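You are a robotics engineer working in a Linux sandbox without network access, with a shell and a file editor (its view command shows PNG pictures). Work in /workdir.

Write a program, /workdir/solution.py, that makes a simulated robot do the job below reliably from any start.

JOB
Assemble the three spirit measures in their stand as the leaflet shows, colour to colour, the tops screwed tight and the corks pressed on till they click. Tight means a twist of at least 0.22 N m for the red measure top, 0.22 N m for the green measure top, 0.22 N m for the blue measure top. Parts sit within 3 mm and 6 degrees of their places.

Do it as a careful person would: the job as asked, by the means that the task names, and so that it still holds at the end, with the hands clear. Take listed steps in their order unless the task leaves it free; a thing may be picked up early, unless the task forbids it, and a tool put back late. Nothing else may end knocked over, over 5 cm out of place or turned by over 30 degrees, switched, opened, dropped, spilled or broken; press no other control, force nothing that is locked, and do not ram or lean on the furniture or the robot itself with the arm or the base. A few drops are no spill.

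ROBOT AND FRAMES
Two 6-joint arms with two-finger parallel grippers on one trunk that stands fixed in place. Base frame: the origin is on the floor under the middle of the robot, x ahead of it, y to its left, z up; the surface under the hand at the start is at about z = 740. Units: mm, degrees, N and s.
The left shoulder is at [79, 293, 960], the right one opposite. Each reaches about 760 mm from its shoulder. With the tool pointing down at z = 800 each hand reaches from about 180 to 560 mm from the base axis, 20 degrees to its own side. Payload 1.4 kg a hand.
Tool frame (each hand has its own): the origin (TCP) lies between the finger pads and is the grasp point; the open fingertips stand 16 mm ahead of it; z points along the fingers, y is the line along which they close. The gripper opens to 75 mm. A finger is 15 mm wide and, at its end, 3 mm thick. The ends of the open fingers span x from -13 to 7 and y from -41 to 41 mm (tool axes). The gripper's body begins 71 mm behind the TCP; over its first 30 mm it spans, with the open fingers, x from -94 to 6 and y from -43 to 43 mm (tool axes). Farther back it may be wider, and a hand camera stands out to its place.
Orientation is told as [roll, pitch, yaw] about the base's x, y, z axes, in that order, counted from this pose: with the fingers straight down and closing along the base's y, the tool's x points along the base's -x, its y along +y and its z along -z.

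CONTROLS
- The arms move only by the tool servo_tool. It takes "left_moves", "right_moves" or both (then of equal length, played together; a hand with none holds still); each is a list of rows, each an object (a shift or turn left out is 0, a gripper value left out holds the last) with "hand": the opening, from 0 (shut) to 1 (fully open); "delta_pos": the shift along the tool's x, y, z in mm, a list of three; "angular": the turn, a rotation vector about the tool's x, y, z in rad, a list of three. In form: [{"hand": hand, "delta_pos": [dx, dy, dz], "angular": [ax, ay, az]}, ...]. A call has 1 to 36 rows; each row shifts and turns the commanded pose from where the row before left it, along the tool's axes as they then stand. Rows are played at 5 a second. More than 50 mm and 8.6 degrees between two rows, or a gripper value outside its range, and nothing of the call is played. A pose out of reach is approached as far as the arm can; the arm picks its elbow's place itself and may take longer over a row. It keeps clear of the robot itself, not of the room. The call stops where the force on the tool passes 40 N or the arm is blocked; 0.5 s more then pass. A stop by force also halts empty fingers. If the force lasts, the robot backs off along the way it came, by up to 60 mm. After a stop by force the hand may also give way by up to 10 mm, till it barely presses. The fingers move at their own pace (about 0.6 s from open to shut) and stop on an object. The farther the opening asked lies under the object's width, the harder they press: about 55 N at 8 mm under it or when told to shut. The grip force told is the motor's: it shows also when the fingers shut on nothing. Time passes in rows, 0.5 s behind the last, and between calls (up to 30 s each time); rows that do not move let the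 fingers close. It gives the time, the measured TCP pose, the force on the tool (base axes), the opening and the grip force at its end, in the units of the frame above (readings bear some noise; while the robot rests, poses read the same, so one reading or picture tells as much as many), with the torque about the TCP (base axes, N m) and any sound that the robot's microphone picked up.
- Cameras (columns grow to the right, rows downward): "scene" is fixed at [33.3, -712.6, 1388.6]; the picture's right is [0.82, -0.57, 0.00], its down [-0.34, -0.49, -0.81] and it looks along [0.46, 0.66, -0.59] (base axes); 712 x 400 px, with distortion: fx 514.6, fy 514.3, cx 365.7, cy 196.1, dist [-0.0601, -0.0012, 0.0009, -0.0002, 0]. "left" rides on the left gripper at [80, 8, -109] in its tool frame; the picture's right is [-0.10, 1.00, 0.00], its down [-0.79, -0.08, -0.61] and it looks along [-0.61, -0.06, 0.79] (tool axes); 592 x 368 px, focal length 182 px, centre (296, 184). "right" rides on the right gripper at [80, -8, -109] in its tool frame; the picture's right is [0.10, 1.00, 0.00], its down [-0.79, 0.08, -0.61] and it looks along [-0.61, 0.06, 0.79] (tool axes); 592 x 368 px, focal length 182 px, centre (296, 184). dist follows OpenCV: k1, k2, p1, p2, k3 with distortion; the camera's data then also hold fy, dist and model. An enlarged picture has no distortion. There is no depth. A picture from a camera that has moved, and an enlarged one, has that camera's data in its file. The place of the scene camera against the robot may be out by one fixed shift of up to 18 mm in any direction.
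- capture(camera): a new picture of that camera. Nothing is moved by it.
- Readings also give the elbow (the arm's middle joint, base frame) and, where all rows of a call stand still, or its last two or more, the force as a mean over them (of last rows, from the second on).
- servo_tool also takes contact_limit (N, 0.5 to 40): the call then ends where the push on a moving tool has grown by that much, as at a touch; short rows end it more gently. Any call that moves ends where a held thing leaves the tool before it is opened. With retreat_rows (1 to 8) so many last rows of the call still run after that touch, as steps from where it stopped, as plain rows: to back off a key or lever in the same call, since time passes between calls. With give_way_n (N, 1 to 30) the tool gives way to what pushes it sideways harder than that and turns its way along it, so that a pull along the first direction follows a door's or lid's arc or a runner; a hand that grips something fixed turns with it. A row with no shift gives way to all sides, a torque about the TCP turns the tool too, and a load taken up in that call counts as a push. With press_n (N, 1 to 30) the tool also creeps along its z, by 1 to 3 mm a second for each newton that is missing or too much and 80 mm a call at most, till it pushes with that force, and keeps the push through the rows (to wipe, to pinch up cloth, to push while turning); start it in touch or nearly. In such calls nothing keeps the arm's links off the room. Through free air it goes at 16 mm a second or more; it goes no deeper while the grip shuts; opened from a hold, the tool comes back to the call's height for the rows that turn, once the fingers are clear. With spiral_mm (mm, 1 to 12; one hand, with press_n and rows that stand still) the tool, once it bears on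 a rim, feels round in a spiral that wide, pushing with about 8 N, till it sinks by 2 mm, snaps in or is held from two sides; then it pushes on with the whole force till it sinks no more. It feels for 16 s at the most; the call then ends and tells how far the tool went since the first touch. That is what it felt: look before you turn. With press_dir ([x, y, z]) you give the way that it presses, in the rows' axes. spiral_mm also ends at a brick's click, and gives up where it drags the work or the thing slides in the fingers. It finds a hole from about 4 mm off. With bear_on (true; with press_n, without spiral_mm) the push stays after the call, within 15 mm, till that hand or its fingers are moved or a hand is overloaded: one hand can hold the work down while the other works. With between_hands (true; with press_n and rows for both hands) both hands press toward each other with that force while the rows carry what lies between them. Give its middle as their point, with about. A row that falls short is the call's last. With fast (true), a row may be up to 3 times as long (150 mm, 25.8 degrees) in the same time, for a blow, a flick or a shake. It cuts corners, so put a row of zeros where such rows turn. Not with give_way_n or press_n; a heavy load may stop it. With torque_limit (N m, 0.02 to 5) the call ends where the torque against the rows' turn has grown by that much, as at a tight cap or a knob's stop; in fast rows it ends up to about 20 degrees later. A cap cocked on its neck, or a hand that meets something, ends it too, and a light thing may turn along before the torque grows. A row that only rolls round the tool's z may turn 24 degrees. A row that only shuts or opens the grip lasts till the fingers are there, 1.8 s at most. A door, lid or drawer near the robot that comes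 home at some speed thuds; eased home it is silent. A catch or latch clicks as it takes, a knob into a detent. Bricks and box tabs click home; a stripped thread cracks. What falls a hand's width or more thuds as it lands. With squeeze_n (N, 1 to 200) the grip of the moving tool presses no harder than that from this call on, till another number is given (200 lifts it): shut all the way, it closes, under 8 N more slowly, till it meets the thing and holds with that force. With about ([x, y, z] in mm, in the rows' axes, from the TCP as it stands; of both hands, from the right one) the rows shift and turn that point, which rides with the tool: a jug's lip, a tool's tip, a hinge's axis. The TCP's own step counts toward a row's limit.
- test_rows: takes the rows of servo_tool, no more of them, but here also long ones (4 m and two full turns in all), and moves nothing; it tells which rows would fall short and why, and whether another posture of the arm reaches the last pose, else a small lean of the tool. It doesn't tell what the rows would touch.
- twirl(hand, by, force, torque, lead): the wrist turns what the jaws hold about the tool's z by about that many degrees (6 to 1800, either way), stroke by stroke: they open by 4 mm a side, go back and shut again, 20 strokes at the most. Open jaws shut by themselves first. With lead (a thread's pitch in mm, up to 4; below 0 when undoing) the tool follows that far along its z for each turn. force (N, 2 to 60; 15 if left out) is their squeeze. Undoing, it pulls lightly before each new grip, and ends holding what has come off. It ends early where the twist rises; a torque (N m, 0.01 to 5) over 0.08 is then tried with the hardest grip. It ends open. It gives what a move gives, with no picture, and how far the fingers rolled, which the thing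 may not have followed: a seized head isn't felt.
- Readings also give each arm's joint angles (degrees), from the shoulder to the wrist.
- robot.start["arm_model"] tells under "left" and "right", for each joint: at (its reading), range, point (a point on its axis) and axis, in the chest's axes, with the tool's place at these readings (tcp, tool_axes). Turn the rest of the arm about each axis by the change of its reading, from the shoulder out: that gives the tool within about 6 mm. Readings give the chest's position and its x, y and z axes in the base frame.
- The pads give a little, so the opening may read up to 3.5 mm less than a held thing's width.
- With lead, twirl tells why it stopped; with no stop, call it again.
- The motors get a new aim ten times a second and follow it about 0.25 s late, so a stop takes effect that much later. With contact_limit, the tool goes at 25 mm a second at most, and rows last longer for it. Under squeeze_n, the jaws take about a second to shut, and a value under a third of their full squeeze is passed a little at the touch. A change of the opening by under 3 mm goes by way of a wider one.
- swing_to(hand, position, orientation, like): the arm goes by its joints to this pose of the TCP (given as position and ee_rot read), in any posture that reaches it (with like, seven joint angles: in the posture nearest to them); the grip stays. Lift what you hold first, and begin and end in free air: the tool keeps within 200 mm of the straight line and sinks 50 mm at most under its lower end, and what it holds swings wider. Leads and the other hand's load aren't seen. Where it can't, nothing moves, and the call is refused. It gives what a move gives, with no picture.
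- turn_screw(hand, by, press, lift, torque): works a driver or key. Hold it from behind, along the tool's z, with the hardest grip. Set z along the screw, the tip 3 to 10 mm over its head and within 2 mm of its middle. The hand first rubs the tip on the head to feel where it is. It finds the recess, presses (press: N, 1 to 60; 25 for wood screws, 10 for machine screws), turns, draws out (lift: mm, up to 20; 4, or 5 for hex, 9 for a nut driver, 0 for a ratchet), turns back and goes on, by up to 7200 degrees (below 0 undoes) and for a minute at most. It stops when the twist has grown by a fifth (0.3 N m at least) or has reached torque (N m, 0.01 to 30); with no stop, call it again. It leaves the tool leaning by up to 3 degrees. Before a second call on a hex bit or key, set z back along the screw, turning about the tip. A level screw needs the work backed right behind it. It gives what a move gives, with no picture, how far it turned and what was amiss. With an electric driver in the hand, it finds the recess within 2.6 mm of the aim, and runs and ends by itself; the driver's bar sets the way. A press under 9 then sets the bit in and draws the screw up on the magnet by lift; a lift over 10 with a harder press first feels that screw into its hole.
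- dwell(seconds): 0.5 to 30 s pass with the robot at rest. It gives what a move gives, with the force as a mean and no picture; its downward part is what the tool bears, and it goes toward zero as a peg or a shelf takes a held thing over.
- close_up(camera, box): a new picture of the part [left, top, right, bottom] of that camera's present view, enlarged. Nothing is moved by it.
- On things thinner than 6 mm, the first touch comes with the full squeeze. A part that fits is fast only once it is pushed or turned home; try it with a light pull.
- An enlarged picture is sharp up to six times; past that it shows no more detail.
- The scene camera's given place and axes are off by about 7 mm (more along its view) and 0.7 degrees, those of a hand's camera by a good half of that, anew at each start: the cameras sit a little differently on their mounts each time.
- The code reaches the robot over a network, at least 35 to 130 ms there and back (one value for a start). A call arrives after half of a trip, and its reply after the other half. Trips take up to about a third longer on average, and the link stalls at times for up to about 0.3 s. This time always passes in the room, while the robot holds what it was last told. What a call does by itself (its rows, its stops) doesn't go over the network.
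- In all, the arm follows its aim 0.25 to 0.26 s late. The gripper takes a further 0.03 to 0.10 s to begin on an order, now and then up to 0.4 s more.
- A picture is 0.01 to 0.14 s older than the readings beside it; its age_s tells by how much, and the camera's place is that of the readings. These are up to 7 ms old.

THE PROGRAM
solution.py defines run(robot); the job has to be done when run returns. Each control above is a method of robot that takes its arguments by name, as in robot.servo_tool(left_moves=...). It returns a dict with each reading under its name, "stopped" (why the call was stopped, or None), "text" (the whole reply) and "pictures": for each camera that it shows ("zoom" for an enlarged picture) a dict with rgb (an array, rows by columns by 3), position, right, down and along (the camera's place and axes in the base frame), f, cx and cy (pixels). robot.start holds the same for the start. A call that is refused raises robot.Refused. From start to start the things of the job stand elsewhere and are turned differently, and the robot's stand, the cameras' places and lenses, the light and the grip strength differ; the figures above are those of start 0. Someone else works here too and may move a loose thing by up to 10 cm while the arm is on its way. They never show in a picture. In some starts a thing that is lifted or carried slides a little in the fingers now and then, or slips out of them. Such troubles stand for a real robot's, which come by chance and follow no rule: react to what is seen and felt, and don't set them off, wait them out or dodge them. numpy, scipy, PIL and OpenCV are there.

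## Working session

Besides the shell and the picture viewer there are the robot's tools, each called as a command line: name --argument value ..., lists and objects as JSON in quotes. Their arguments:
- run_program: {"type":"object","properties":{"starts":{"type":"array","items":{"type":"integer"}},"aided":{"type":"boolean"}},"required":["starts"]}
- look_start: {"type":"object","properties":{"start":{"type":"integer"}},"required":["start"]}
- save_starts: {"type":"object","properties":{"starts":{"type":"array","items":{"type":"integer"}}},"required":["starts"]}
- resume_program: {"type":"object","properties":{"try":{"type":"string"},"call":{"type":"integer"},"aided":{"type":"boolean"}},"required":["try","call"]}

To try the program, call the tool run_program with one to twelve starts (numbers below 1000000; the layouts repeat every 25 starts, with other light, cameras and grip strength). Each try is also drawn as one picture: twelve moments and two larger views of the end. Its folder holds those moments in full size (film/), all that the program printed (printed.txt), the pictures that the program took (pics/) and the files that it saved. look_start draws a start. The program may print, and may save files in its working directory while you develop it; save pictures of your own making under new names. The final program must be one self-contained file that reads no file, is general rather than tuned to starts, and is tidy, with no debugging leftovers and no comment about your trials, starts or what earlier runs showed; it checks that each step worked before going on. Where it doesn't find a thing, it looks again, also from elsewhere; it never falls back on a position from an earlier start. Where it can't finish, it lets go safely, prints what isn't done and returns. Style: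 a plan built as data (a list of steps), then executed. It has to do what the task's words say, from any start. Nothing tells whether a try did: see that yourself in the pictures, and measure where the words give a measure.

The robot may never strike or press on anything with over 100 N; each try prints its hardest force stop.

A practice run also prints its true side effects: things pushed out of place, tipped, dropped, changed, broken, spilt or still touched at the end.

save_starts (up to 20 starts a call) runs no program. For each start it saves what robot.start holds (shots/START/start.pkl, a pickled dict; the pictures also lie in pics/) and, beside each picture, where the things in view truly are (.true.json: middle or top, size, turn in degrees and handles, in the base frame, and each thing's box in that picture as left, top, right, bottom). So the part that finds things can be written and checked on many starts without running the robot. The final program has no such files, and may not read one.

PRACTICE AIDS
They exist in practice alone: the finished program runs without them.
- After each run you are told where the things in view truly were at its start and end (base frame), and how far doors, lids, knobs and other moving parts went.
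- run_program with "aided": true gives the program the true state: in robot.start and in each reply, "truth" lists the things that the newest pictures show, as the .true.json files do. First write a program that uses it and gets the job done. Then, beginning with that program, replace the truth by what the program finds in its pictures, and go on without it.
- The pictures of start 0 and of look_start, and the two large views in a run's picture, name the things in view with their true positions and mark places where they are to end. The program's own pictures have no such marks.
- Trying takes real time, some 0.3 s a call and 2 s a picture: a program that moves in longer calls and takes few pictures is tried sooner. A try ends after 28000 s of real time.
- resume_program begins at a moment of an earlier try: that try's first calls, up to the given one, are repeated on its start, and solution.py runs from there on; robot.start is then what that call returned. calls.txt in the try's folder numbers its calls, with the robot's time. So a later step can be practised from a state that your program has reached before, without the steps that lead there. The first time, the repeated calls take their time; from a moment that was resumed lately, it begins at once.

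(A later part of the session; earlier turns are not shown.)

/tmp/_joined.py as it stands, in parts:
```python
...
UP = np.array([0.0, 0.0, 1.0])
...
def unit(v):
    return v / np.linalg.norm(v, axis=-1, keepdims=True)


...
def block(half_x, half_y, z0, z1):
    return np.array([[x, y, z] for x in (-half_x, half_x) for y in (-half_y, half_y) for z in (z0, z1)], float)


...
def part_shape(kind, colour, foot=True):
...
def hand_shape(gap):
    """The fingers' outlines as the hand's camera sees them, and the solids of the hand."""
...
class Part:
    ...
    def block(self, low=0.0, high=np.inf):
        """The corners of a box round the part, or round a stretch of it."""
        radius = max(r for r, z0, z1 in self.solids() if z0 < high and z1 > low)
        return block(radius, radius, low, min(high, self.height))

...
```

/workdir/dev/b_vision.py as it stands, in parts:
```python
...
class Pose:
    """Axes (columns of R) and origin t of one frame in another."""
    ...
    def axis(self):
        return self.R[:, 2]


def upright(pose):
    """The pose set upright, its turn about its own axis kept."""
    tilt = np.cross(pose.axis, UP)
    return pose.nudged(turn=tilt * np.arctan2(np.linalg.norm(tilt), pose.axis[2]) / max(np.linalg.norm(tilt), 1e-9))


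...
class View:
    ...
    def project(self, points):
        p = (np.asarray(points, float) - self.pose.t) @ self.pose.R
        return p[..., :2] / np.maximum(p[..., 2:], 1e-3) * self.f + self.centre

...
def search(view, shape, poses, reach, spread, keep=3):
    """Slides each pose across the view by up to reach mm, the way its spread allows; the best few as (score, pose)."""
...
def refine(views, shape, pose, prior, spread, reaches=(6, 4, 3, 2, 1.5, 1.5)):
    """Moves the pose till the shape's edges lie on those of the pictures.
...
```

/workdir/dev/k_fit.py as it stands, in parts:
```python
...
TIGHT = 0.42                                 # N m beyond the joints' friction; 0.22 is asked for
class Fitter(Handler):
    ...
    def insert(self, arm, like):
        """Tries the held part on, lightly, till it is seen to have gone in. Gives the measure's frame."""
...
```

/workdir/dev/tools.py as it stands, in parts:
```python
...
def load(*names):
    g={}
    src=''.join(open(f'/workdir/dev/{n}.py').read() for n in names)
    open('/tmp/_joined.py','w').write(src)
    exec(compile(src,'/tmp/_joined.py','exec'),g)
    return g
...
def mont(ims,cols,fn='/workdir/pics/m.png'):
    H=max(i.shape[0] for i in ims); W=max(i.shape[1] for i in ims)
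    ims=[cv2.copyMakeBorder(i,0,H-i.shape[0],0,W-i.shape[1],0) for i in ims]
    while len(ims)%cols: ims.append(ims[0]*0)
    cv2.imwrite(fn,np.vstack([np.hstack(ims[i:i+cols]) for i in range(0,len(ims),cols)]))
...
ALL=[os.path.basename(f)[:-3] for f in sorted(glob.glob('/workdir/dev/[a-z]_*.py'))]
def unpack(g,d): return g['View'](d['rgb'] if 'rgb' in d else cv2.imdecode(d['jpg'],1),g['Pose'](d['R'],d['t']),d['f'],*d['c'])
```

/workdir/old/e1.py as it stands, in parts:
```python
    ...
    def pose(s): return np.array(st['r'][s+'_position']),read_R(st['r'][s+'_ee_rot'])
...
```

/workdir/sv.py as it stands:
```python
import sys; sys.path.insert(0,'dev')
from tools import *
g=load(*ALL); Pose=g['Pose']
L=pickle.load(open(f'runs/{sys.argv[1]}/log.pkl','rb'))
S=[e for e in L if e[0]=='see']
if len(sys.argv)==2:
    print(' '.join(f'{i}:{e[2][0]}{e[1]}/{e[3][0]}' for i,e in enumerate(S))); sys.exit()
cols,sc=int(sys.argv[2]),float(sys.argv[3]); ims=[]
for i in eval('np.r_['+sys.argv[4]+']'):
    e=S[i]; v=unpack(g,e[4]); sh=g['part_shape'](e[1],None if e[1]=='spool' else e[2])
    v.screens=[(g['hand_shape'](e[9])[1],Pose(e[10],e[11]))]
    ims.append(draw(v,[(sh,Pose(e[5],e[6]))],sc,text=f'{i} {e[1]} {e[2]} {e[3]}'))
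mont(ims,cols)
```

run_program --starts '[2,0,9,1]'

```text
start 2: the program ran to its end; ended at 2075 s after 1575 calls; force stops 0; side effects: none; picture: runs/017_start2/film.png
truly, at the start (base frame, mm): red measure body middle [649.0, 62.0, 781.0], turned 50.0 degrees; valve spool middle [661.0, 373.0, 750.0], turned -76.0 degrees; short sight glass middle [620.0, 190.0, 758.0], turned -163.0 degrees; green measure body middle [467.0, 220.0, 788.0], turned 68.0 degrees; valve spool middle [395.0, 138.0, 750.0], turned 53.0 degrees; medium sight glass middle [349.0, -15.0, 764.0], turned 5.0 degrees; blue measure body middle [307.0, 181.0, 797.0], turned 106.0 degrees; valve spool middle [441.0, 302.0, 750.0], turned 65.0 degrees; tall sight glass middle [387.0, 389.0, 774.0], turned -98.0 degrees; red measure top middle [700.0, -357.0, 757.0], turned 121.0 degrees; red collared cork middle [424.0, 52.0, 754.0], turned -50.0 degrees; green measure top middle [567.0, -274.0, 757.0], turned 168.0 degrees; green collared cork middle [425.0, -290.0, 754.0], turned 58.0 degrees; blue measure top middle [429.0, -151.0, 757.0], turned 140.0 degrees; blue collared cork middle [625.0, -128.0, 754.0], turned 66.0 degrees
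truly, at the end (base frame, mm): red measure body middle [550.0, 106.0, 789.0], turned 88.0 degrees; valve spool middle [550.0, -85.0, 803.0], turned -100.0 degrees; short sight glass middle [550.0, 106.0, 806.0], turned 161.0 degrees; green measure body middle [550.0, 10.0, 796.0], turned 88.0 degrees; valve spool middle [550.0, 106.0, 803.0], turned 57.0 degrees; medium sight glass middle [550.0, 10.0, 812.0], turned 24.0 degrees; blue measure body middle [550.0, -85.0, 805.0], turned 88.0 degrees; valve spool middle [550.0, 10.0, 803.0], turned 16.0 degrees; tall sight glass middle [550.0, -85.0, 822.0], turned -128.0 degrees; red measure top middle [550.0, 106.0, 841.0], turned 164.0 degrees; red collared cork middle [550.0, 106.0, 852.0], turned -36.0 degrees; green measure top middle [550.0, 10.0, 854.0], turned 150.0 degrees; green collared cork middle [550.0, 10.0, 865.0], turned 88.0 degrees; blue measure top middle [550.0, -85.0, 873.0], turned 121.0 degrees; blue collared cork middle [550.0, -85.0, 884.0], turned 30.0 degrees; pink pane middle [424.0, -778.0, 750.0], turned -54.0 degrees
The three measures are assembled.

start 0: the program ran to its end; ended at 1699 s after 1240 calls; force stops 0; side effects: none; picture: runs/017_start0/film.png
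truly, at the start (base frame, mm): red measure body middle [551.0, 147.0, 781.0], turned 62.0 degrees; valve spool middle [398.0, -37.0, 750.0], turned -161.0 degrees; short sight glass middle [299.0, 213.0, 758.0], turned 167.0 degrees; green measure body middle [444.0, 307.0, 788.0], turned 127.0 degrees; valve spool middle [434.0, 190.0, 750.0], turned 124.0 degrees; medium sight glass middle [321.0, -67.0, 764.0], turned -39.0 degrees; blue measure body middle [592.0, 253.0, 797.0], turned -84.0 degrees; valve spool middle [634.0, 13.0, 750.0], turned -103.0 degrees; tall sight glass middle [621.0, -103.0, 774.0], turned 26.0 degrees; red measure top middle [507.0, -350.0, 757.0], turned 80.0 degrees; red collared cork middle [673.0, -212.0, 754.0], turned 45.0 degrees; green measure top middle [583.0, -461.0, 757.0], turned 41.0 degrees; green collared cork middle [622.0, -297.0, 754.0], turned 148.0 degrees; blue measure top middle [396.0, -251.0, 757.0], turned -26.0 degrees; blue collared cork middle [274.0, -191.0, 754.0], turned -133.0 degrees
truly, at the end (base frame, mm): red measure body middle [550.0, -45.0, 789.0], turned 89.0 degrees; valve spool middle [550.0, -234.0, 803.0], turned 171.0 degrees; short sight glass middle [550.0, -44.0, 806.0], turned 117.0 degrees; green measure body middle [550.0, -140.0, 796.0], turned 88.0 degrees; valve spool middle [549.0, -45.0, 803.0], turned 117.0 degrees; medium sight glass middle [550.0, -139.0, 812.0], turned -71.0 degrees; blue measure body middle [550.0, -234.0, 805.0], turned -91.0 degrees; valve spool middle [550.0, -140.0, 803.0], turned -103.0 degrees; tall sight glass middle [621.0, -103.0, 774.0], turned 26.0 degrees; red measure top middle [550.0, -45.0, 841.0], turned 164.0 degrees; red collared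 cork middle [550.0, -45.0, 852.0], turned 44.0 degrees; green measure top middle [550.0, -140.0, 854.0], turned 52.0 degrees; green collared cork middle [550.0, -140.0, 865.0], turned 172.0 degrees; blue measure top middle [396.0, -251.0, 757.0], turned -26.0 degrees; blue collared cork middle [274.0, -191.0, 754.0], turned -133.0 degrees; scrap tray middle [510.0, 715.0, 753.0], turned -90.0 degrees
Not done: fitting the blue measure's glass (the blue glass is not where it was).
Not done: fitting the blue measure's top (an earlier step failed).
Not done: screwing the blue top tight (an earlier step failed).
Not done: fitting the blue measure's cork (an earlier step failed).

start 9: the program crashed; ended at 610 s after 269 calls; force stops 0; side effects: none; picture: runs/017_start9/film.png
truly, at the start (base frame, mm): red measure body middle [472.0, 236.0, 781.0], turned 111.0 degrees; valve spool middle [392.0, 136.0, 750.0], turned -88.0 degrees; short sight glass middle [457.0, 495.0, 758.0], turned -41.0 degrees; green measure body middle [555.0, 417.0, 788.0], turned -17.0 degrees; valve spool middle [333.0, -233.0, 750.0], turned -11.0 degrees; medium sight glass middle [431.0, 344.0, 764.0], turned 123.0 degrees; blue measure body middle [432.0, -8.0, 797.0], turned 27.0 degrees; valve spool middle [617.0, 93.0, 750.0], turned 119.0 degrees; tall sight glass middle [571.0, 216.0, 774.0], turned 1.0 degrees; red measure top middle [661.0, -382.0, 757.0], turned 168.0 degrees; red collared cork middle [382.0, -153.0, 754.0], turned 145.0 degrees; green measure top middle [250.0, -312.0, 757.0], turned -43.0 degrees; green collared cork middle [421.0, -245.0, 754.0], turned 91.0 degrees; blue measure top middle [631.0, -98.0, 757.0], turned -178.0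 degrees; blue collared cork middle [541.0, -279.0, 754.0], turned -172.0 degrees; pink pane middle [424.0, -778.0, 750.0], turned -54.0 degrees
truly, at the end (base frame, mm): red measure body middle [472.0, 236.0, 781.0], turned 111.0 degrees; valve spool middle [392.0, 136.0, 750.0], turned -88.0 degrees; short sight glass middle [457.0, 495.0, 758.0], turned -41.0 degrees; green measure body middle [555.0, 417.0, 788.0], turned -17.0 degrees; valve spool middle [333.0, -233.0, 750.0], turned -11.0 degrees; medium sight glass middle [431.0, 344.0, 764.0], turned 123.0 degrees; blue measure body middle [432.0, -8.0, 797.0], turned 27.0 degrees; valve spool middle [617.0, 93.0, 750.0], turned 119.0 degrees; tall sight glass middle [571.0, 216.0, 774.0], turned 1.0 degrees; red measure top middle [661.0, -382.0, 757.0], turned 168.0 degrees; red collared cork middle [382.0, -153.0, 754.0], turned 145.0 degrees; green measure top middle [250.0, -312.0, 757.0], turned -43.0 degrees; green collared cork middle [421.0, -245.0, 754.0], turned 91.0 degrees; blue measure top middle [631.0, -98.0, 757.0], turned -178.0 degrees; blue collared cork middle [541.0, -279.0, 754.0], turned -172.0 degrees; pink pane middle [424.0, -778.0, 750.0], turned -54.0 degrees
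Not done: finding the stand and the parts (the stand was not seen clearly).
Traceback (most recent call last):
  File "solution.py", line 1959, in run
    trouble = 'an earlier step failed' if colour in given_up else attempt(job, method, arguments)
                                                                  ~~~~~~~^^^^^^^^^^^^^^^^^^^^^^^^
  File "solution.py", line 1945, in attempt
    return getattr(job, method)(*arguments)
           ~~~~~~~~~~~~~~~~~~~~^^^^^^^^^^^^
  File "solution.py", line 1652, in make_room
    later = self.planner.taking_merit(part, finished=True, without=parts[:i])
  File "solution.py", line 1317, in taking_merit
    return max(self.merits(arm, part, part.pose, holds, **options).max() for arm in self.arms.values())
  File "solution.py", line 1317, in <genexpr>
    return max(self.merits(arm, part, part.pose, holds, **options).max() for arm in self.arms.values())
               ~~~~~~~~~~~^^^^^^^^^^^^^^^^^^^^^^^^^^^^^^^^^^^^^^^^
  File "solution.py", line 1248, in merits
    obstacles = self.room.obstacles(self.beneath(part, pose) + options.pop('without', []), **options)
                                    ~~~~~~~~~~~~^^^^^^^^^^^^
  File "solution.py", line 1236, in beneath
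    own = [other for colour in COLOURS if np.linalg.norm((self.room.pocket(colour).t - pose.t)[:2]) < 12
                                                          ~~~~~~~~~~~~~~~~^^^^^^^^
  File "solution.py", line 925, in pocket
    return self.stand * Pose(rot(2, np.pi / 2), [0, PITCH * (1 - self.labels.index(colour)), FLOOR])
           ~~~~~~~~~~~^~~~~~~~~~~~~~~~~~~~~~~~~~~~~~~~~~~~~~~~~~~~~~~~~~~~~~~~~~~~~~~~~~~~~~~~~~~~~~
TypeError: unsupported operand type(s) for *: 'NoneType' and 'Pose'

start 1: the program ran to its end; ended at 2032 s after 1480 calls; force stops 0; side effects: none; picture: runs/017_start1/film.png
truly, at the start (base frame, mm): red measure body middle [436.0, 82.0, 781.0], turned 105.0 degrees; valve spool middle [433.0, -92.0, 750.0], turned -118.0 degrees; short sight glass middle [606.0, 101.0, 758.0], turned -113.0 degrees; green measure body middle [415.0, 277.0, 788.0], turned -13.0 degrees; valve spool middle [614.0, 18.0, 750.0], turned 90.0 degrees; medium sight glass middle [370.0, -225.0, 764.0], turned -32.0 degrees; blue measure body middle [341.0, 75.0, 797.0], turned -98.0 degrees; valve spool middle [643.0, -363.0, 750.0], turned -39.0 degrees; tall sight glass middle [773.0, 243.0, 774.0], turned 36.0 degrees; red measure top middle [398.0, -315.0, 757.0], turned -105.0 degrees; red collared cork middle [645.0, -435.0, 754.0], turned 134.0 degrees; green measure top middle [478.0, -285.0, 757.0], turned 8.0 degrees; green collared cork middle [423.0, -397.0, 754.0], turned 167.0 degrees; blue measure top middle [556.0, -354.0, 757.0], turned -158.0 degrees; blue collared cork middle [636.0, -133.0, 754.0], turned -61.0 degrees
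truly, at the end (base frame, mm): red measure body middle [550.0, 5.0, 789.0], turned 88.0 degrees; valve spool middle [549.0, -90.0, 803.0], turned -127.0 degrees; short sight glass middle [550.0, 4.0, 806.0], turned -174.0 degrees; green measure body middle [550.0, -90.0, 796.0], turned -92.0 degrees; valve spool middle [550.0, 4.0, 803.0], turned 11.0 degrees; medium sight glass middle [550.0, -90.0, 812.0], turned -35.0 degrees; blue measure body middle [550.0, -185.0, 805.0], turned -92.0 degrees; valve spool middle [550.0, -184.0, 803.0], turned -14.0 degrees; tall sight glass middle [550.0, -184.0, 822.0], turned -39.0 degrees; red measure top middle [550.0, 5.0, 841.0], turned -82.0 degrees; red collared cork middle [550.0, 5.0, 852.0], turned 179.0 degrees; green measure top middle [550.0, -90.0, 854.0], turned -25.0 degrees; green collared cork middle [550.0, -90.0, 865.0], turned -155.0 degrees; blue measure top middle [550.0, -185.0, 873.0], turned -145.0 degrees; blue collared cork middle [550.0, -185.0, 884.0], turned -60.0 degrees
The three measures are assembled.
```

```bash
cd /workdir; head -c 1500 runs/017_start9/out.txt; echo ....; grep -A30 "CHECKPOINT.*'glass', 'blue'" runs/017_start0/out.txt | head -40 | cut -c1-150; grep -h "TROUBLE\|STOPPED\|HEARD" runs/017_start[012]/out.txt | cut -c1-140 | sort | uniq -c | sort -rn | head -30
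```

```text
CHECKPOINT 0 survey () trims 0
fingers 0.7378867685588146 [-9.42  5.04  0.56]
fingers 0.7671239629882873 [4.7  1.04 2.3 ]
TROUBLE the stand was not seen clearly 92.1
CHECKPOINT 42 survey () trims 0
fingers 0.7505425684192577 [-0.03  0.09 -0.03]
fingers 0.7691637294636143 [4.63 1.15 2.43]
TROUBLE the stand was not seen clearly 189.7
CHECKPOINT 85 survey () trims 0
fingers 0.7429414425198625 [ 0.13  0.03 -0.04]
fingers 0.7838409920009629 [4.65 0.99 2.4 ]
TROUBLE the stand was not seen clearly 286.8
CHECKPOINT 128 survey () trims 0
fingers 0.7531706348626905 [ 0.06  0.05 -0.02]
fingers 0.7781473746330699 [4.63 1.17 2.39]
TROUBLE the stand was not seen clearly 384.5
CHECKPOINT 171 survey () trims 0
fingers 0.7496175725890728 [ 0.07  0.03 -0.04]
fingers 0.7762348260758729 [4.63 1.15 2.4 ]
TROUBLE the stand was not seen clearly 482.4
CHECKPOINT 214 survey () trims 0
fingers 0.7533258571544584 [ 0.08  0.02 -0.05]
fingers 0.7693564641950629 [4.62 1.14 2.42]
TROUBLE the stand was not seen clearly 579.8
CHECKPOINT 257 make_room () trims 0
  scan red body [461.17 227.58 735.67] sup 0.80 284 red -70
....
CHECKPOINT 566 fit ('glass', 'blue') trims 135
PICK blue glass right merit 11.7 [612.17 -93.45 738.92] lean 34  726.3
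   see blue glass sup 0.50 319 [ 0.19  0.64 -1.38] [ 0.16  0.15 -0.03]
  off [  0.25   0.55 -43.39]
   see blue glass sup 0.43 349 [ 0.06  0.24 -0.29] [ 0.06 -0.05 -0.03]
  off [ -0.74  -0.03 -12.21]
   see blue glass sup 0.31 304 [0.57 0.14 0.37] [-0.1   0.06  0.05]
TROUBLE the blue glass is not where it was 734.8
CHECKPOINT 576 fit ('glass', 'blue') trims 135
  scan blue glass [612.37 -93.72 739.21] sup 0.59 291 blue -0
PICK blue glass right merit 11.8 [612.37 -93.72 739.21] lean 34  744.5
   see blue glass sup 0.46 348 [ 0.1   0.68 -1.85] [-0.02  0.1   0.02]
  off [  0.61   1.   -40.39]
   see blue glass sup 0.45 350 [0.34 0.33 0.41] [ 0.06 -0.05 -0.03]
  off [-0.37  0.15 -9.85]
   see blue glass sup 0.31 341 [-0.22 -0.19  0.12] [ 0.02 -0.03 -0.01]
TROUBLE the blue glass is not where it was 755.1
CHECKPOINT 589 fit ('glass', 'blue') trims 135
  scan blue glass [613.1  -93.27 739.64] sup 0.60 292 blue -0
PICK blue glass right merit 11.8 [613.1  -93.27 739.64] lean 34  764.7
   see blue glass sup 0.48 318 [-0.95  0.26 -2.23] [-0.06  0.23  0.06]
  off [ -0.07  -0.34 -42.64]
   see blue glass sup 0.43 341 [0.61 0.06 0.25] [ 0.02 -0.11 -0.03]
  off [  0.29  -0.12 -10.36]
   see blue glass sup 0.31 340 [-0.12 -0.01  0.1 ] [-0.   -0.11 -0.02]
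TROUBLE the blue glass is not where it was 775.2
CHECKPOINT 602 fit ('glass', 'blue') trims 135
  scan blue glass [611.98 -94.32 739.31] sup 0.60 290 blue 0
PICK blue glass right merit 11.9 [611.98 -94.32 739.31] lean 34  784.9
   see blue glass sup 0.46 348 [ 0.51  1.29 -1.9 ] [0.07 0.14 0.  ]
  off [  1.07   1.96 -40.2 ]
   see blue glass sup 0.42 297 [-0.22  0.97  0.34] [ 0.07 -0.04 -0.03]
  off [ 0.48  0.39 -9.58]
   see blue glass sup 0.32 298 [ 3.29  1.92 -3.01] [ 0.43 -0.37 -0.2 ]
TROUBLE the blue glass is not where it was 795.9
CHECKPOINT 615 fit ('glass', 'blue') trims 135
  scan blue glass [612.44 -94.16 739.12] sup 0.60 291 blue 0
PICK blue glass right merit 11.9 [612.44 -94.16 739.12] lean 34  805.5
   see blue glass sup 0.47 356 [ 0.09  1.   -1.47] [0.02 0.07 0.  ]
  off [  0.03   2.81 -41.16]
      1 TROUBLE the spool for the red measure is not seen in the fingers 453.2
      1 TROUBLE the spool for the red measure is not seen in the fingers 438.2
      1 TROUBLE the red top could not be lined up 919.1
      1 TROUBLE the green top is not where it was 1241.0
      1 TROUBLE the green glass is not seen in the fingers 683.7
      1 TROUBLE the blue top does not sit in its place 1576.8
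      1 TROUBLE the blue glass is not where it was 836.2
      1 TROUBLE the blue glass is not where it was 816.1
      1 TROUBLE the blue glass is not where it was 795.9
      1 TROUBLE the blue glass is not where it was 775.2
      1 TROUBLE the blue glass is not where it was 755.1
      1 TROUBLE the blue glass is not where it was 734.8
      1 TROUBLE the blue glass does not sit in its place 781.2
      1 HEARD snap 2062.5
      1 HEARD snap 2019.8
      1 HEARD snap 2011.4
      1 HEARD snap 1958.3
      1 HEARD snap 1957.5
      1 HEARD snap 1906.3
      1 HEARD snap 1686.8
      1 HEARD snap 1635.8
```

```bash
cd /workdir; cat > st.py <<'E'
import re,glob,sys,collections,numpy as np
np.set_printoptions(precision=2,suppress=True,linewidth=170)
num=lambda s:[float(x) for x in re.findall(r'-?\d+\.?\d*(?:e-?\d+)?',s)]
KS=('body','spool','glass','top','cork'); D=collections.defaultdict(list)
for f in sorted(sum([glob.glob(f'runs/{a}*/out.txt') for a in sys.argv[1:]],[])):
    ph=k=''; row=[]; na=0
    for l in open(f):
        if l.startswith(('PICK','FIT')): ph=l[:3]; k=[k for k in KS if k in l][0]; na=0; col=re.search('red|green|blue',l)[0]
        if l.startswith('SCREW'): ph='SCR'; k='top'
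        if l.startswith('SET'): ph='SET'
        if 'gripped' in l: ph='HLD'; D['grip off',k].append(np.linalg.norm(num(l)[2:5]))
        m=re.match(r'\s+see (.*) sup (\S+) (\d+)',l)
        if m and ph: D['sup',ph,k,[q for q in KS if q in m[1]][0]].append(float(m[2]))
        if l.startswith('   rod'): D['sup rod'].append(num(l)[0])
        if l.startswith('   stand'): D['sup stand'].append(num(l)[0])
        if l.startswith('  align'): na+=1
        if l.startswith('  at'): at=num(l)
        if l.startswith('  DIP'):
            D['aligns',k].append(na); na=0; D['in',k].append('IN' in l)
            if 'MISS' in l: row.append(f'miss:{col[0]}{k}({num(l)[0]},{num(l)[1]})')
        if l.startswith('  SITS'): v=num(l); D['sits z',k].append(v[2]); D['sits r',k].append(np.hypot(*v[:2])); D['sits tilt',k].append(v[3])
        if l.startswith('  STROKE'): run=num(l)[0]
        if l.startswith('  TIGHT'): row.append('T%d:%.2f/%.1f'%(run,max(num(l.replace('float64','').split('gap')[0])),num(l)[-1]))
        if l.startswith('TROUBLE'): row.append('<'+l[8:60].strip()+'>')
        if l.startswith('END'): row.append(l.strip())
    print(f.split('/')[1],' '.join(row))
if len(D):
  for k in sorted(D,key=str): print(' '.join(k) if isinstance(k,tuple) else k,len(D[k]),'%.2f'%np.mean(D[k]) if k[0]=='in' else np.percentile(D[k],[0,5,50,95,100]))
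E
python3 st.py 017
```

```text
017_start0 miss:gbody(0.0,-0.7) <the spool for the red measure is not seen in the fin> <the spool for the red measure is not seen in the fin> miss:rspool(0.0,-1.0) miss:rspool(2.1,0.7) <the blue glass is not where it was 734.8> <the blue glass is not where it was 755.1> <the blue glass is not where it was 775.2> <the blue glass is not where it was 795.9> <the blue glass is not where it was 816.1> <the blue glass is not where it was 836.2> <the red top could not be lined up 919.1> T1072:0.47/-0.0 <the green top is not where it was 1241.0> T1072:0.57/-0.3 END 1698.9 1240
017_start1 miss:rbody(0.0,-1.3) miss:rbody(0.9,2.0) miss:rspool(0.0,0.2) miss:rspool(0.9,0.8) T990:0.46/-0.4 T1072:0.51/-0.1 <the blue top does not sit in its place 1576.8> T990:0.67/-0.1 END 2031.5 1480
017_start2 miss:bbody(0.0,-1.2) miss:bbody(0.9,0.3) miss:gspool(0.0,-0.9) miss:gspool(1.7,0.7) miss:bspool(0.0,-0.5) miss:bspool(1.7,0.6) <the green glass is not seen in the fingers 683.7> <the blue glass does not sit in its place 781.2> T990:0.44/-0.5 T990:0.47/-0.1 T1072:0.53/-0.2 END 2074.5 1575
017_start9 <the stand was not seen clearly 92.1> <the stand was not seen clearly 189.7> <the stand was not seen clearly 286.8> <the stand was not seen clearly 384.5> <the stand was not seen clearly 482.4> <the stand was not seen clearly 579.8>
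aligns body 14 [2. 2. 3. 5. 5.]
aligns cork 8 [2.   2.35 3.   3.   3.  ]
aligns glass 9 [2.  2.  2.  4.6 5. ]
aligns spool 17 [1.  1.8 3.  5.  5. ]
aligns top 8 [2.   2.35 3.5  4.   4.  ]
grip off body 10 [0.26 0.36 1.26 2.45 2.66]
grip off cork 9 [0.74 0.83 1.5  2.17 2.21]
grip off glass 10 [0.42 0.82 1.98 5.36 6.5 ]
grip off spool 10 [0.73 0.87 1.34 3.07 3.99]
grip off top 9 [0.23 0.25 0.9  1.44 1.45]
in body 14 0.64
in cork 8 1.00
in glass 9 1.00
in spool 17 0.53
in top 8 1.00
sits r body 9 [0.07 0.12 0.4  0.74 0.87]
sits r cork 8 [0.1  0.13 0.19 0.34 0.4 ]
sits r glass 10 [0.29 0.31 0.68 5.48 8.86]
sits r spool 9 [0.09 0.11 0.26 0.89 1.07]
sits r top 9 [0.11 0.25 0.73 3.37 4.31]
sits tilt body 9 [0.7  0.86 1.1  1.2  1.2 ]
sits tilt cork 8 [0.   0.04 0.1  0.2  0.2 ]
sits tilt glass 10 [0.4  0.4  1.15 2.29 2.7 ]
sits tilt spool 9 [0.4  0.48 0.6  0.9  0.9 ]
sits tilt top 9 [0.1  0.14 0.3  2.14 3.3 ]
sits z body 9 [-0.74 -0.68 -0.4  -0.09 -0.03]
sits z cork 8 [0.32 0.33 0.36 0.46 0.48]
sits z glass 10 [-5.78 -5.39  0.52  1.01  1.15]
sits z spool 9 [0.13 0.15 0.34 0.44 0.45]
sits z top 9 [3.42 3.46 3.71 7.14 9.08]
sup FIT body body 84 [0.43 0.44 0.56 0.63 0.66]
sup FIT cork cork 48 [0.61 0.67 0.75 0.81 0.81]
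sup FIT cork top 48 [0.51 0.53 0.69 0.8  0.81]
sup FIT glass body 66 [0.35 0.38 0.52 0.69 0.77]
sup FIT glass glass 77 [0.17 0.36 0.53 0.65 0.67]
sup FIT spool body 94 [0.41 0.52 0.67 0.72 0.74]
sup FIT spool spool 98 [0.31 0.55 0.73 0.81 0.88]
sup FIT top glass 68 [0.36 0.51 0.66 0.73 0.75]
sup FIT top top 59 [0.34 0.6  0.76 0.8  0.8 ]
sup HLD body body 10 [0.54 0.55 0.62 0.66 0.66]
sup HLD cork cork 9 [0.69 0.69 0.75 0.81 0.82]
sup HLD glass glass 10 [0.47 0.47 0.63 0.71 0.71]
sup HLD spool spool 10 [0.54 0.58 0.71 0.85 0.88]
sup HLD top top 9 [0.73 0.73 0.77 0.83 0.85]
sup PIC body body 32 [0.54 0.55 0.65 0.7  0.71]
sup PIC cork cork 31 [0.57 0.59 0.75 0.83 0.87]
sup PIC glass glass 48 [0.31 0.31 0.51 0.71 0.72]
sup PIC spool spool 31 [0.55 0.58 0.67 0.77 0.82]
sup PIC top top 29 [0.07 0.66 0.72 0.8  0.82]
sup SCR top glass 124 [0.46 0.49 0.68 0.75 0.76]
sup SCR top top 124 [0.59 0.62 0.72 0.8  0.83]
sup SET body body 2 [0.65 0.65 0.67 0.68 0.68]
sup SET cork cork 2 [0.7  0.7  0.73 0.77 0.77]
sup SET glass glass 2 [0.47 0.47 0.47 0.48 0.48]
sup SET spool spool 2 [0.59 0.59 0.59 0.6  0.6 ]
sup SET top top 2 [0.7  0.7  0.7  0.71 0.71]
sup rod 9 [0.57 0.57 0.71 0.8  0.81]
sup stand 79 [0.59 0.63 0.74 0.79 0.8 ]
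```

```bash
cd /workdir; awk '/^FIT spool/{p=1} /^CHECK/{p=0} p' runs/017_start2/out.txt | grep -v "see spool" | cut -c1-120 | head -64; grep -h "SITS.*body" runs/017*/out.txt; awk '/^FIT blue body/{p=1} /^CHECK/{p=0} p' runs/017_start2/out.txt | cut -c1-120 | grep -v "see\|stand"
```

```text
FIT spool for the red measure 401.6
   see red body sup 0.71 646 [-0.18 -0.43 -2.85] [ 0.62 -0.28  0.94]
  align [ 4.76 -2.72] gap 17.7 [-0.03  0.76  0.06]
   see red body sup 0.68 598 [ 0.1  -0.45 -2.14] [ 0.72 -0.35  1.33]
  align [ 0.08 -0.06] gap 2.5 [-0.16 -0.07  0.01]
   see red body sup 0.67 532 [-0.05 -0.43 -2.29] [ 0.68 -0.29  1.13]
  at [ 0.48  1.1  33.41] tilt 0.9 F [-3.2, 0.2, 1.8]
  DIP spool bias 0.0 over -4.6 IN
   see red body sup 0.63 445 [-0.81 -0.85 -2.77] [ 0.78 -0.13  1.09]
  at [0.15 0.24 0.56] tilt 0.1 F [-0.4, -0.7, 1.3]
   see red body sup 0.64 448 [-1.17 -0.77 -2.97] [ 0.83 -0.13  1.1 ]
  SITS spool for the red measure [0.07 0.16 0.45] tilt 0.4
FIT spool for the green measure 442.5
   see green body sup 0.66 557 [-0.2  -0.72 -1.23] [ 0.11 -0.15  0.35]
  align [ 1.95 -4.9 ] gap 15.8 [ 0.42  0.54 -0.7 ]
   see green body sup 0.66 527 [-0.66 -1.62 -1.22] [ 0.02 -0.11  0.25]
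  align [ 1.23 -1.8 ] gap 5.0 [-0.57 -0.21  0.23]
   see green body sup 0.68 525 [-0.28 -2.09 -1.18] [ 0.05 -0.05  0.05]
  align [ 0.76 -0.71] gap 4.1 [-0.03 -0.22 -0.62]
   see green body sup 0.67 532 [-0.63 -1.85 -1.44] [0.1  0.01 0.08]
  align [-0.09  0.12] gap 4.7 [ 0.23 -0.06 -0.89]
   see green body sup 0.68 510 [-0.51 -2.08 -1.87] [0.05 0.05 0.18]
  at [-0.08  0.09 50.27] tilt 0.5 F [-4.3, 4.1, 0.3]
   see green body sup 0.68 505 [-0.74 -2.1  -2.1 ] [0.08 0.25 0.13]
  at [-0.03  0.15 50.15] tilt 0.3 F [-3.9, 1.6, 2.5]
  DIP spool bias 0.0 over -0.9 MISS
   see green body sup 0.66 518 [-0.19 -2.53 -0.61] [0.01 0.11 0.14]
  align [ 1.17 -0.84] gap 0.4 [-0.03 -0.37 -0.88]
   see green body sup 0.67 523 [-0.37 -2.64 -0.5 ] [-0.02 -0.04  0.08]
  align [-0.64 -0.04] gap 1.8 [ 0.15 -0.07 -0.91]
   see green body sup 0.67 531 [-0.01 -2.14 -0.67] [ 0.08 -0.15  0.17]
  align [-0.34  0.53] gap 4.3 [0.04 0.26 1.4 ]
   see green body sup 0.67 531 [-0.09 -2.12 -0.74] [ 0.09 -0.12  0.14]
  align [-0.48  0.34] gap 4.4 [-0.05  0.34  1.63]
   see green body sup 0.68 535 [-0.12 -2.1  -0.78] [ 0.1  -0.11  0.17]
  align [-0.49  0.33] gap 4.4 [-0.07  0.38  1.63]
   see green body sup 0.67 518 [-0.5  -1.87 -1.63] [ 0.15 -0.01  0.2 ]
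  at [-1.45 -1.86 51.69] tilt 0.3 F [-4.0, 3.6, 2.1]
  DIP spool bias 1.7 over 0.7 MISS
   see green body sup 0.66 529 [-0.02 -2.16 -0.44] [ 0.09 -0.13  0.1 ]
  align [-2.94  2.19] gap 0.4 [-0.17  0.16  1.63]
   see green body sup 0.67 538 [ 0.04 -2.09 -0.9 ] [ 0.08 -0.13  0.18]
  align [ 1.64 -0.9 ] gap 5.3 [-0.76 -0.3   2.  ]
   see green body sup 0.68 534 [-0.16 -2.6  -0.5 ] [-0.07 -0.09  0.12]
  align [-0.57 -0.07] gap 4.2 [-0.36 -0.19 -0.01]
   see green body sup 0.66 531 [-0.06 -2.59 -0.48] [-0.05 -0.1   0.07]
  align [-0.33  0.31] gap 4.3 [-0.12 -0.3  -0.45]
   see green body sup 0.68 478 [-0.32 -2.36 -1.37] [-0.03 -0.05  0.13]
  at [ 0.84  1.44 46.46] tilt 1.4 F [-3.4, 3.2, -0.8]
  DIP spool bias -1.3 over -4.5 IN
   see green body sup 0.55 421 [-1.08 -1.59 -1.22] [ 0.2   0.6  -0.42]
  at [0.33 0.09 1.89] tilt 0.7 F [0.3, -1.4, 2.3]
   see green body sup 0.56 420 [-0.32 -2.17 -0.7 ] [ 0.21  0.3  -0.28]
  at [-0.27  0.07  0.26] tilt 0.7 F [2.0, -1.5, 1.1]
   see green body sup 0.52 426 [-1.03 -1.81 -1.58] [ 0.16  0.38 -0.35]
  SITS spool for the green measure [-0.24  0.09  0.29] tilt 0.6
FIT spool for the blue measure 557.8
   see blue body sup 0.69 559 [-0.18 -0.6  -0.23] [1.07 0.16 1.11]
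  align [ 2.77 -2.31] gap 11.2 [-0.01  0.43  0.35]
   see blue body sup 0.68 551 [-0.65 -0.39 -0.32] [1.09 0.19 1.16]
  align [-0.45  0.14] gap 5.0 [ 1.3  -0.41 -2.83]
   see blue body sup 0.67 519 [-0.65 -1.15  0.05] [0.96 0.11 1.09]
  align [ 0.08 -0.7 ] gap 2.5 [ 0.69 -0.22 -1.63]
   see blue body sup 0.68 528 [-0.87 -0.91 -0.08] [1.04 0.23 0.97]
  SITS red body [ 0.31 -0.32 -0.4 ] tilt 1.1
  SITS green body [-0.52 -0.04 -0.03] tilt 1.2
  SITS blue body [ 0.72 -0.49 -0.74] tilt 1.2
  SITS red body [-0.02 -0.07 -0.36] tilt 1.2
  SITS green body [ 0.18 -0.03 -0.18] tilt 1.2
  SITS blue body [ 0.   -0.29 -0.56] tilt 1.1
  SITS red body [ 0.46 -0.28 -0.27] tilt 1.1
  SITS green body [ 0.21 -0.21 -0.59] tilt 0.7
  SITS blue body [ 0.4  -0.   -0.44] tilt 1.1
FIT blue body 308.4
  align [6.05 3.27] gap 14.9 [ 0.51 -0.09 -0.22]
  align [0.67 0.88] gap 2.2 [ 0.76 -1.05  2.05]
  align [0.59 0.17] gap 3.1 [ 1.17 -0.84 -1.94]
  align [-0.82 -0.78] gap 3.2 [ 0.31 -0.59  0.44]
  align [0.1  0.22] gap 3.0 [ 0.79 -0.48 -0.78]
  at [-0.54  0.81  9.7 ] tilt 1.6 F [-3.4, -0.6, 1.9]
  at [-0.87  1.07  9.8 ] tilt 1.8 F [-2.1, 0.7, 2.3]
  DIP body bias 0.0 over -1.2 MISS
  align [1.43 1.38] gap 1.0 [ 1.43 -1.09 -1.4 ]
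  align [-0.72 -0.36] gap 2.6 [ 0.6  -1.03  0.07]
  at [ 0.54 -1.46 11.3 ] tilt 1.4 F [-4.3, -1.5, 1.2]
  DIP body bias 0.9 over 0.3 MISS
  align [-2.19 -1.1 ] gap 3.2 [ 0.82 -0.71  0.32]
  align [ 0.4  -0.45] gap 2.7 [ 0.56 -0.64 -1.09]
  at [-0.41  1.38  9.67] tilt 1.2 F [-1.1, -1.2, -0.3]
  at [-0.12  1.23  8.21] tilt 1.0 F [-0.6, -0.7, 0.4]
  DIP body bias -0.9 over -2.8 IN
  at [-0.38 -0.04  0.56] tilt 1.4 F [4.9, 1.8, -2.2]
  SITS blue body [ 0.4  -0.   -0.44] tilt 1.1
```

```bash
cd /workdir; python3 sv.py 017_start2 | cut -c1-2600; ls runs/017_start9/pics | head -50 | tr '\n' ' '
```

```text
0:rbody/t 1:rbody/t 2:rbody/t 3:rbody/t 4:rbody/h 5:rbody/h 6:rbody/h 7:rbody/h 8:rbody/h 9:rbody/h 10:rbody/h 11:rbody/s 12:gbody/t 13:gbody/t 14:gbody/t 15:gbody/h 16:gbody/h 17:gbody/h 18:gbody/h 19:gbody/h 20:gbody/h 21:gbody/s 22:bbody/t 23:bbody/t 24:bbody/t 25:bbody/h 26:bbody/h 27:bbody/h 28:bbody/h 29:bbody/h 30:bbody/h 31:bbody/h 32:bbody/h 33:bbody/h 34:bbody/h 35:bbody/h 36:bbody/h 37:bbody/h 38:bbody/h 39:bbody/h 40:bbody/h 41:bbody/s 42:rspool/t 43:rspool/t 44:rspool/t 45:rspool/h 46:rspool/h 47:rbody/s 48:rspool/h 49:rbody/s 50:rspool/h 51:rbody/s 52:rspool/h 53:rbody/s 54:rspool/s 55:rbody/s 56:gspool/t 57:gspool/t 58:gspool/t 59:gspool/h 60:gspool/h 61:gbody/s 62:gspool/h 63:gbody/s 64:gspool/h 65:gbody/s 66:gspool/h 67:gbody/s 68:gspool/h 69:gbody/s 70:gspool/h 71:gbody/s 72:gspool/h 73:gbody/s 74:gspool/h 75:gbody/s 76:gspool/h 77:gbody/s 78:gspool/h 79:gbody/s 80:gspool/h 81:gbody/s 82:gspool/h 83:gbody/s 84:gspool/h 85:gbody/s 86:gspool/h 87:gbody/s 88:gspool/h 89:gbody/s 90:gspool/h 91:gbody/s 92:gspool/h 93:gbody/s 94:gspool/h 95:gbody/s 96:gspool/h 97:gbody/s 98:gspool/s 99:gbody/s 100:bspool/t 101:bspool/t 102:bspool/t 103:bspool/h 104:bspool/h 105:bbody/s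 106:bspool/h 107:bbody/s 108:bspool/h 109:bbody/s 110:bspool/h 111:bbody/s 112:bspool/h 113:bbody/s 114:bspool/h 115:bbody/s 116:bspool/h 117:bbody/s 118:bspool/h 119:bbody/s 120:bspool/h 121:bbody/s 122:bspool/h 123:bbody/s 124:bspool/h 125:bbody/s 126:bspool/h 127:bbody/s 128:bspool/h 129:bbody/s 130:bspool/h 131:bbody/s 132:bspool/h 133:bbody/s 134:bspool/h 135:bbody/s 136:bspool/s 137:bbody/s 138:rglass/t 139:rglass/t 140:rglass/t 141:rglass/h 142:rglass/h 143:rbody/s 144:rglass/h 145:rbody/s 146:rglass/h 147:rbody/s 148:rglass/h 149:rbody/s 150:rglass/h 151:rbody/s 152:rglass/s 153:rbody/s 154:gglass/t 155:gglass/t 156:gglass/t 157:gglass/h 158:gglass/h 159:gglass/h 160:gglass/h 161:gbody/s 162:gglass/h 163:gglass/h 164:gbody/s 165:gglass/h 166:gbody/s 167:gglass/h 168:gbody/s 169:gglass/h 170:gbody/s 171:gglass/s 172:gbody/s 173:bglass/t 174:bglass/t 175:bglass/t 176:bglass/h 177:bglass/h 178:bbody/s 179:bglass/h 180:bbody/s 181:bglass/h 182:bbody/s 183:bglass/h 184:bbody/s 185:bglass/h 186:bbody/s 187:bglass/h 188:bbody/s 189:bglass/h 190:bbody/s 191:bglass/h 192:bbody/s 193:bglass/h 194:bbody/s 195:bglass/s 196:bbody/s 197:bglass/s 198:bglass/s 199:bbody/s 200:bglass/t 201:bglass/t 202:bglass/t 203:bglass/h 204:bglass/h 205:bbody/s 206:bglass/h 207:bbody/s 208:bglass/h 209:bbody/s 210:bglass/h 211:bbody/s 212:bglass/h 213:bbody/s 214:bglass/h 215:bbody/s 216:bglass/s 21
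000_left.json 000_left.png 000_right.json 000_right.png 000_scene.json 000_scene.png 005_zoom.json 005_zoom.png 007_zoom.json 007_zoom.png 008_zoom.json 008_zoom.png 011_zoom.json 011_zoom.png 014_zoom.json 014_zoom.png 017_zoom.json 017_zoom.png 019_zoom.json 019_zoom.png 022_zoom.json 022_zoom.png 026_zoom.json 026_zoom.png 027_zoom.json 027_zoom.png 030_zoom.json 030_zoom.png 033_zoom.json 033_zoom.png 035_zoom.json 035_zoom.png 038_zoom.json 038_zoom.png 040_zoom.json 040_zoom.png 044_zoom.json 044_zoom.png 046_zoom.json 046_zoom.png 049_zoom.json 049_zoom.png 052_zoom.json 052_zoom.png 062_zoom.json 062_zoom.png 064_zoom.json 064_zoom.png 065_zoom.json 065_zoom.png 
```

```bash
cd /workdir; cat > bias.py <<'E'
import sys; sys.path.insert(0,'dev')
from tools import *
import collections
g=load(*[a for a in ALL if a<'i']); globals().update({k:v for k,v in g.items() if k[0]!='_'})
def entries(pat):
    for f in sorted(glob.glob(f'runs/{pat}*/log.pkl')):
        for i,e in enumerate(pickle.load(open(f,'rb'))):
            if e[0]=='see': yield f.split('/')[1],i,e
def view_of(e):
    v=unpack(g,e[4]); v.screens=[(hand_shape(e[9])[1],Pose(e[10],e[11]))]; return v
if __name__=='__main__':
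    D=collections.defaultdict(list)
    for run,i,e in entries(sys.argv[1]):
        if e[3]!='table' or e[14]<0.45: continue
        v=view_of(e); sh=part_shape(e[1],None if e[1]=='spool' else e[2]) if e[1]!='spool' else part_shape('spool',None); p=upright(Pose(e[5],e[6]))
        f=refine([v],sh,p,p,(10,10,10,10,10,5),(2,1.5,1.5,1.5))
        d=unit((f.pose.t-v.pose.t)*[1,1,0])
        D[e[1],e[2] if e[1] in('body','glass') else ''].append([np.degrees(f.pose.axis@d),np.degrees(f.pose.axis@np.cross(UP,d)),f.pose.t[2]-740,f.support])
    for k in sorted(D): print(k,len(D[k]),'tilt away/side, z, sup',np.median(D[k],0),'sd',np.std(D[k],0))
E
python3 bias.py 017; python3 sv.py 017_start2 2 1.0 21,10,63,65
```

```text
('body', 'blue') 14 tilt away/side, z, sup [ 1.09 -0.41 -0.99  0.67] sd [0.58 0.28 2.6  0.02]
('body', 'green') 9 tilt away/side, z, sup [ 1.45 -0.01 -2.85  0.59] sd [0.47 0.41 0.88 0.04]
('body', 'red') 10 tilt away/side, z, sup [ 0.71  0.05 -3.69  0.63] sd [0.49 0.26 0.45 0.04]
('cork', '') 32 tilt away/side, z, sup [ 0.5   0.04 -3.02  0.72] sd [0.23 0.25 1.22 0.08]
('glass', 'blue') 18 tilt away/side, z, sup [ 0.25 -0.31 -2.38  0.52] sd [ 0.17  0.25 18.51  0.1 ]
('glass', 'green') 9 tilt away/side, z, sup [-0.01 -0.07  0.14  0.59] sd [0.25 0.43 1.62 0.09]
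('glass', 'red') 9 tilt away/side, z, sup [ 0.29 -0.54 -3.61  0.6 ] sd [0.44 0.12 3.7  0.06]
('spool', '') 32 tilt away/side, z, sup [ 0.35 -0.2  -2.15  0.63] sd [0.23 0.27 1.41 0.09]
('top', '') 29 tilt away/side, z, sup [ 0.63  0.12 -3.3   0.7 ] sd [0.26 0.33 1.79 0.04]
```

View /workdir/pics/m.png

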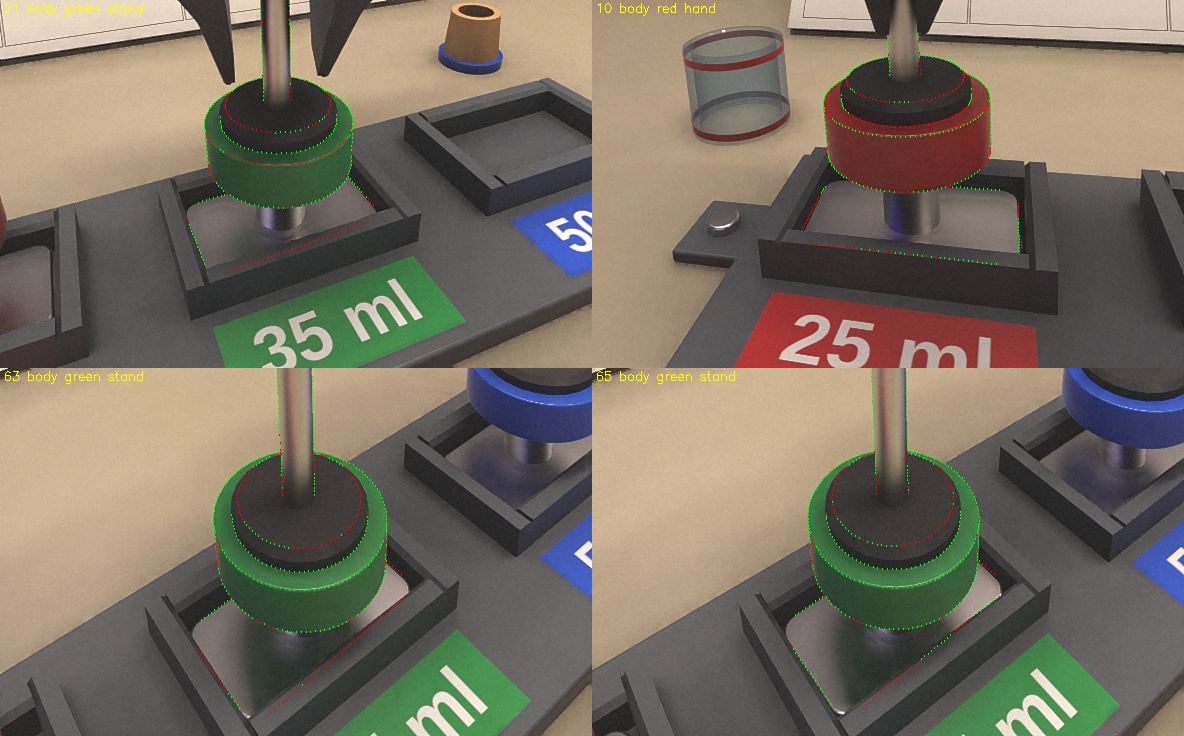

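```bash
cd /workdir; python3 - <<'E'
import sys; sys.argv=['']
from bias import *
E=[e for r,i,e in entries('017_start1')]
ims=[]
def crop(e,pts,sc):
    v=view_of(e); p=Pose(e[5],e[6]); u=v.project(p(pts)); lo=np.maximum(u.min(0).astype(int),0); hi=u.max(0).astype(int)
    im=v.rgb[lo[1]:hi[1],lo[0]:hi[0],::-1][::-1,::-1]; im=np.clip(255*(im/255.)**0.7,0,255).astype('u1'); s=sc/max(im.shape[0]/400,im.shape[1]/420)
    return cv2.resize(im,None,fx=s,fy=s,interpolation=cv2.INTER_CUBIC)
def first(kind,place,n=0,col=None): return [e for e in E if e[1]==kind and e[3]==place and (col is None or e[2]==col)][n]
ims.append(crop(first('body','stand',5),block(17,17,22,48),1))
ims.append(crop(first('spool','hand',2),block(10,10,-12,23),1))
ims.append(crop(first('top','hand',2),block(18,18,-10,35),1))
ims.append(crop(first('top','table',0),block(18,18,0,36),1))
ims.append(crop(first('cork','hand',2),block(14,14,-10,30),1))
ims.append(crop(first('glass','stand',-3),block(18,18,0,80),1))
mont(ims,3)
E
```

```text
(no output)
```

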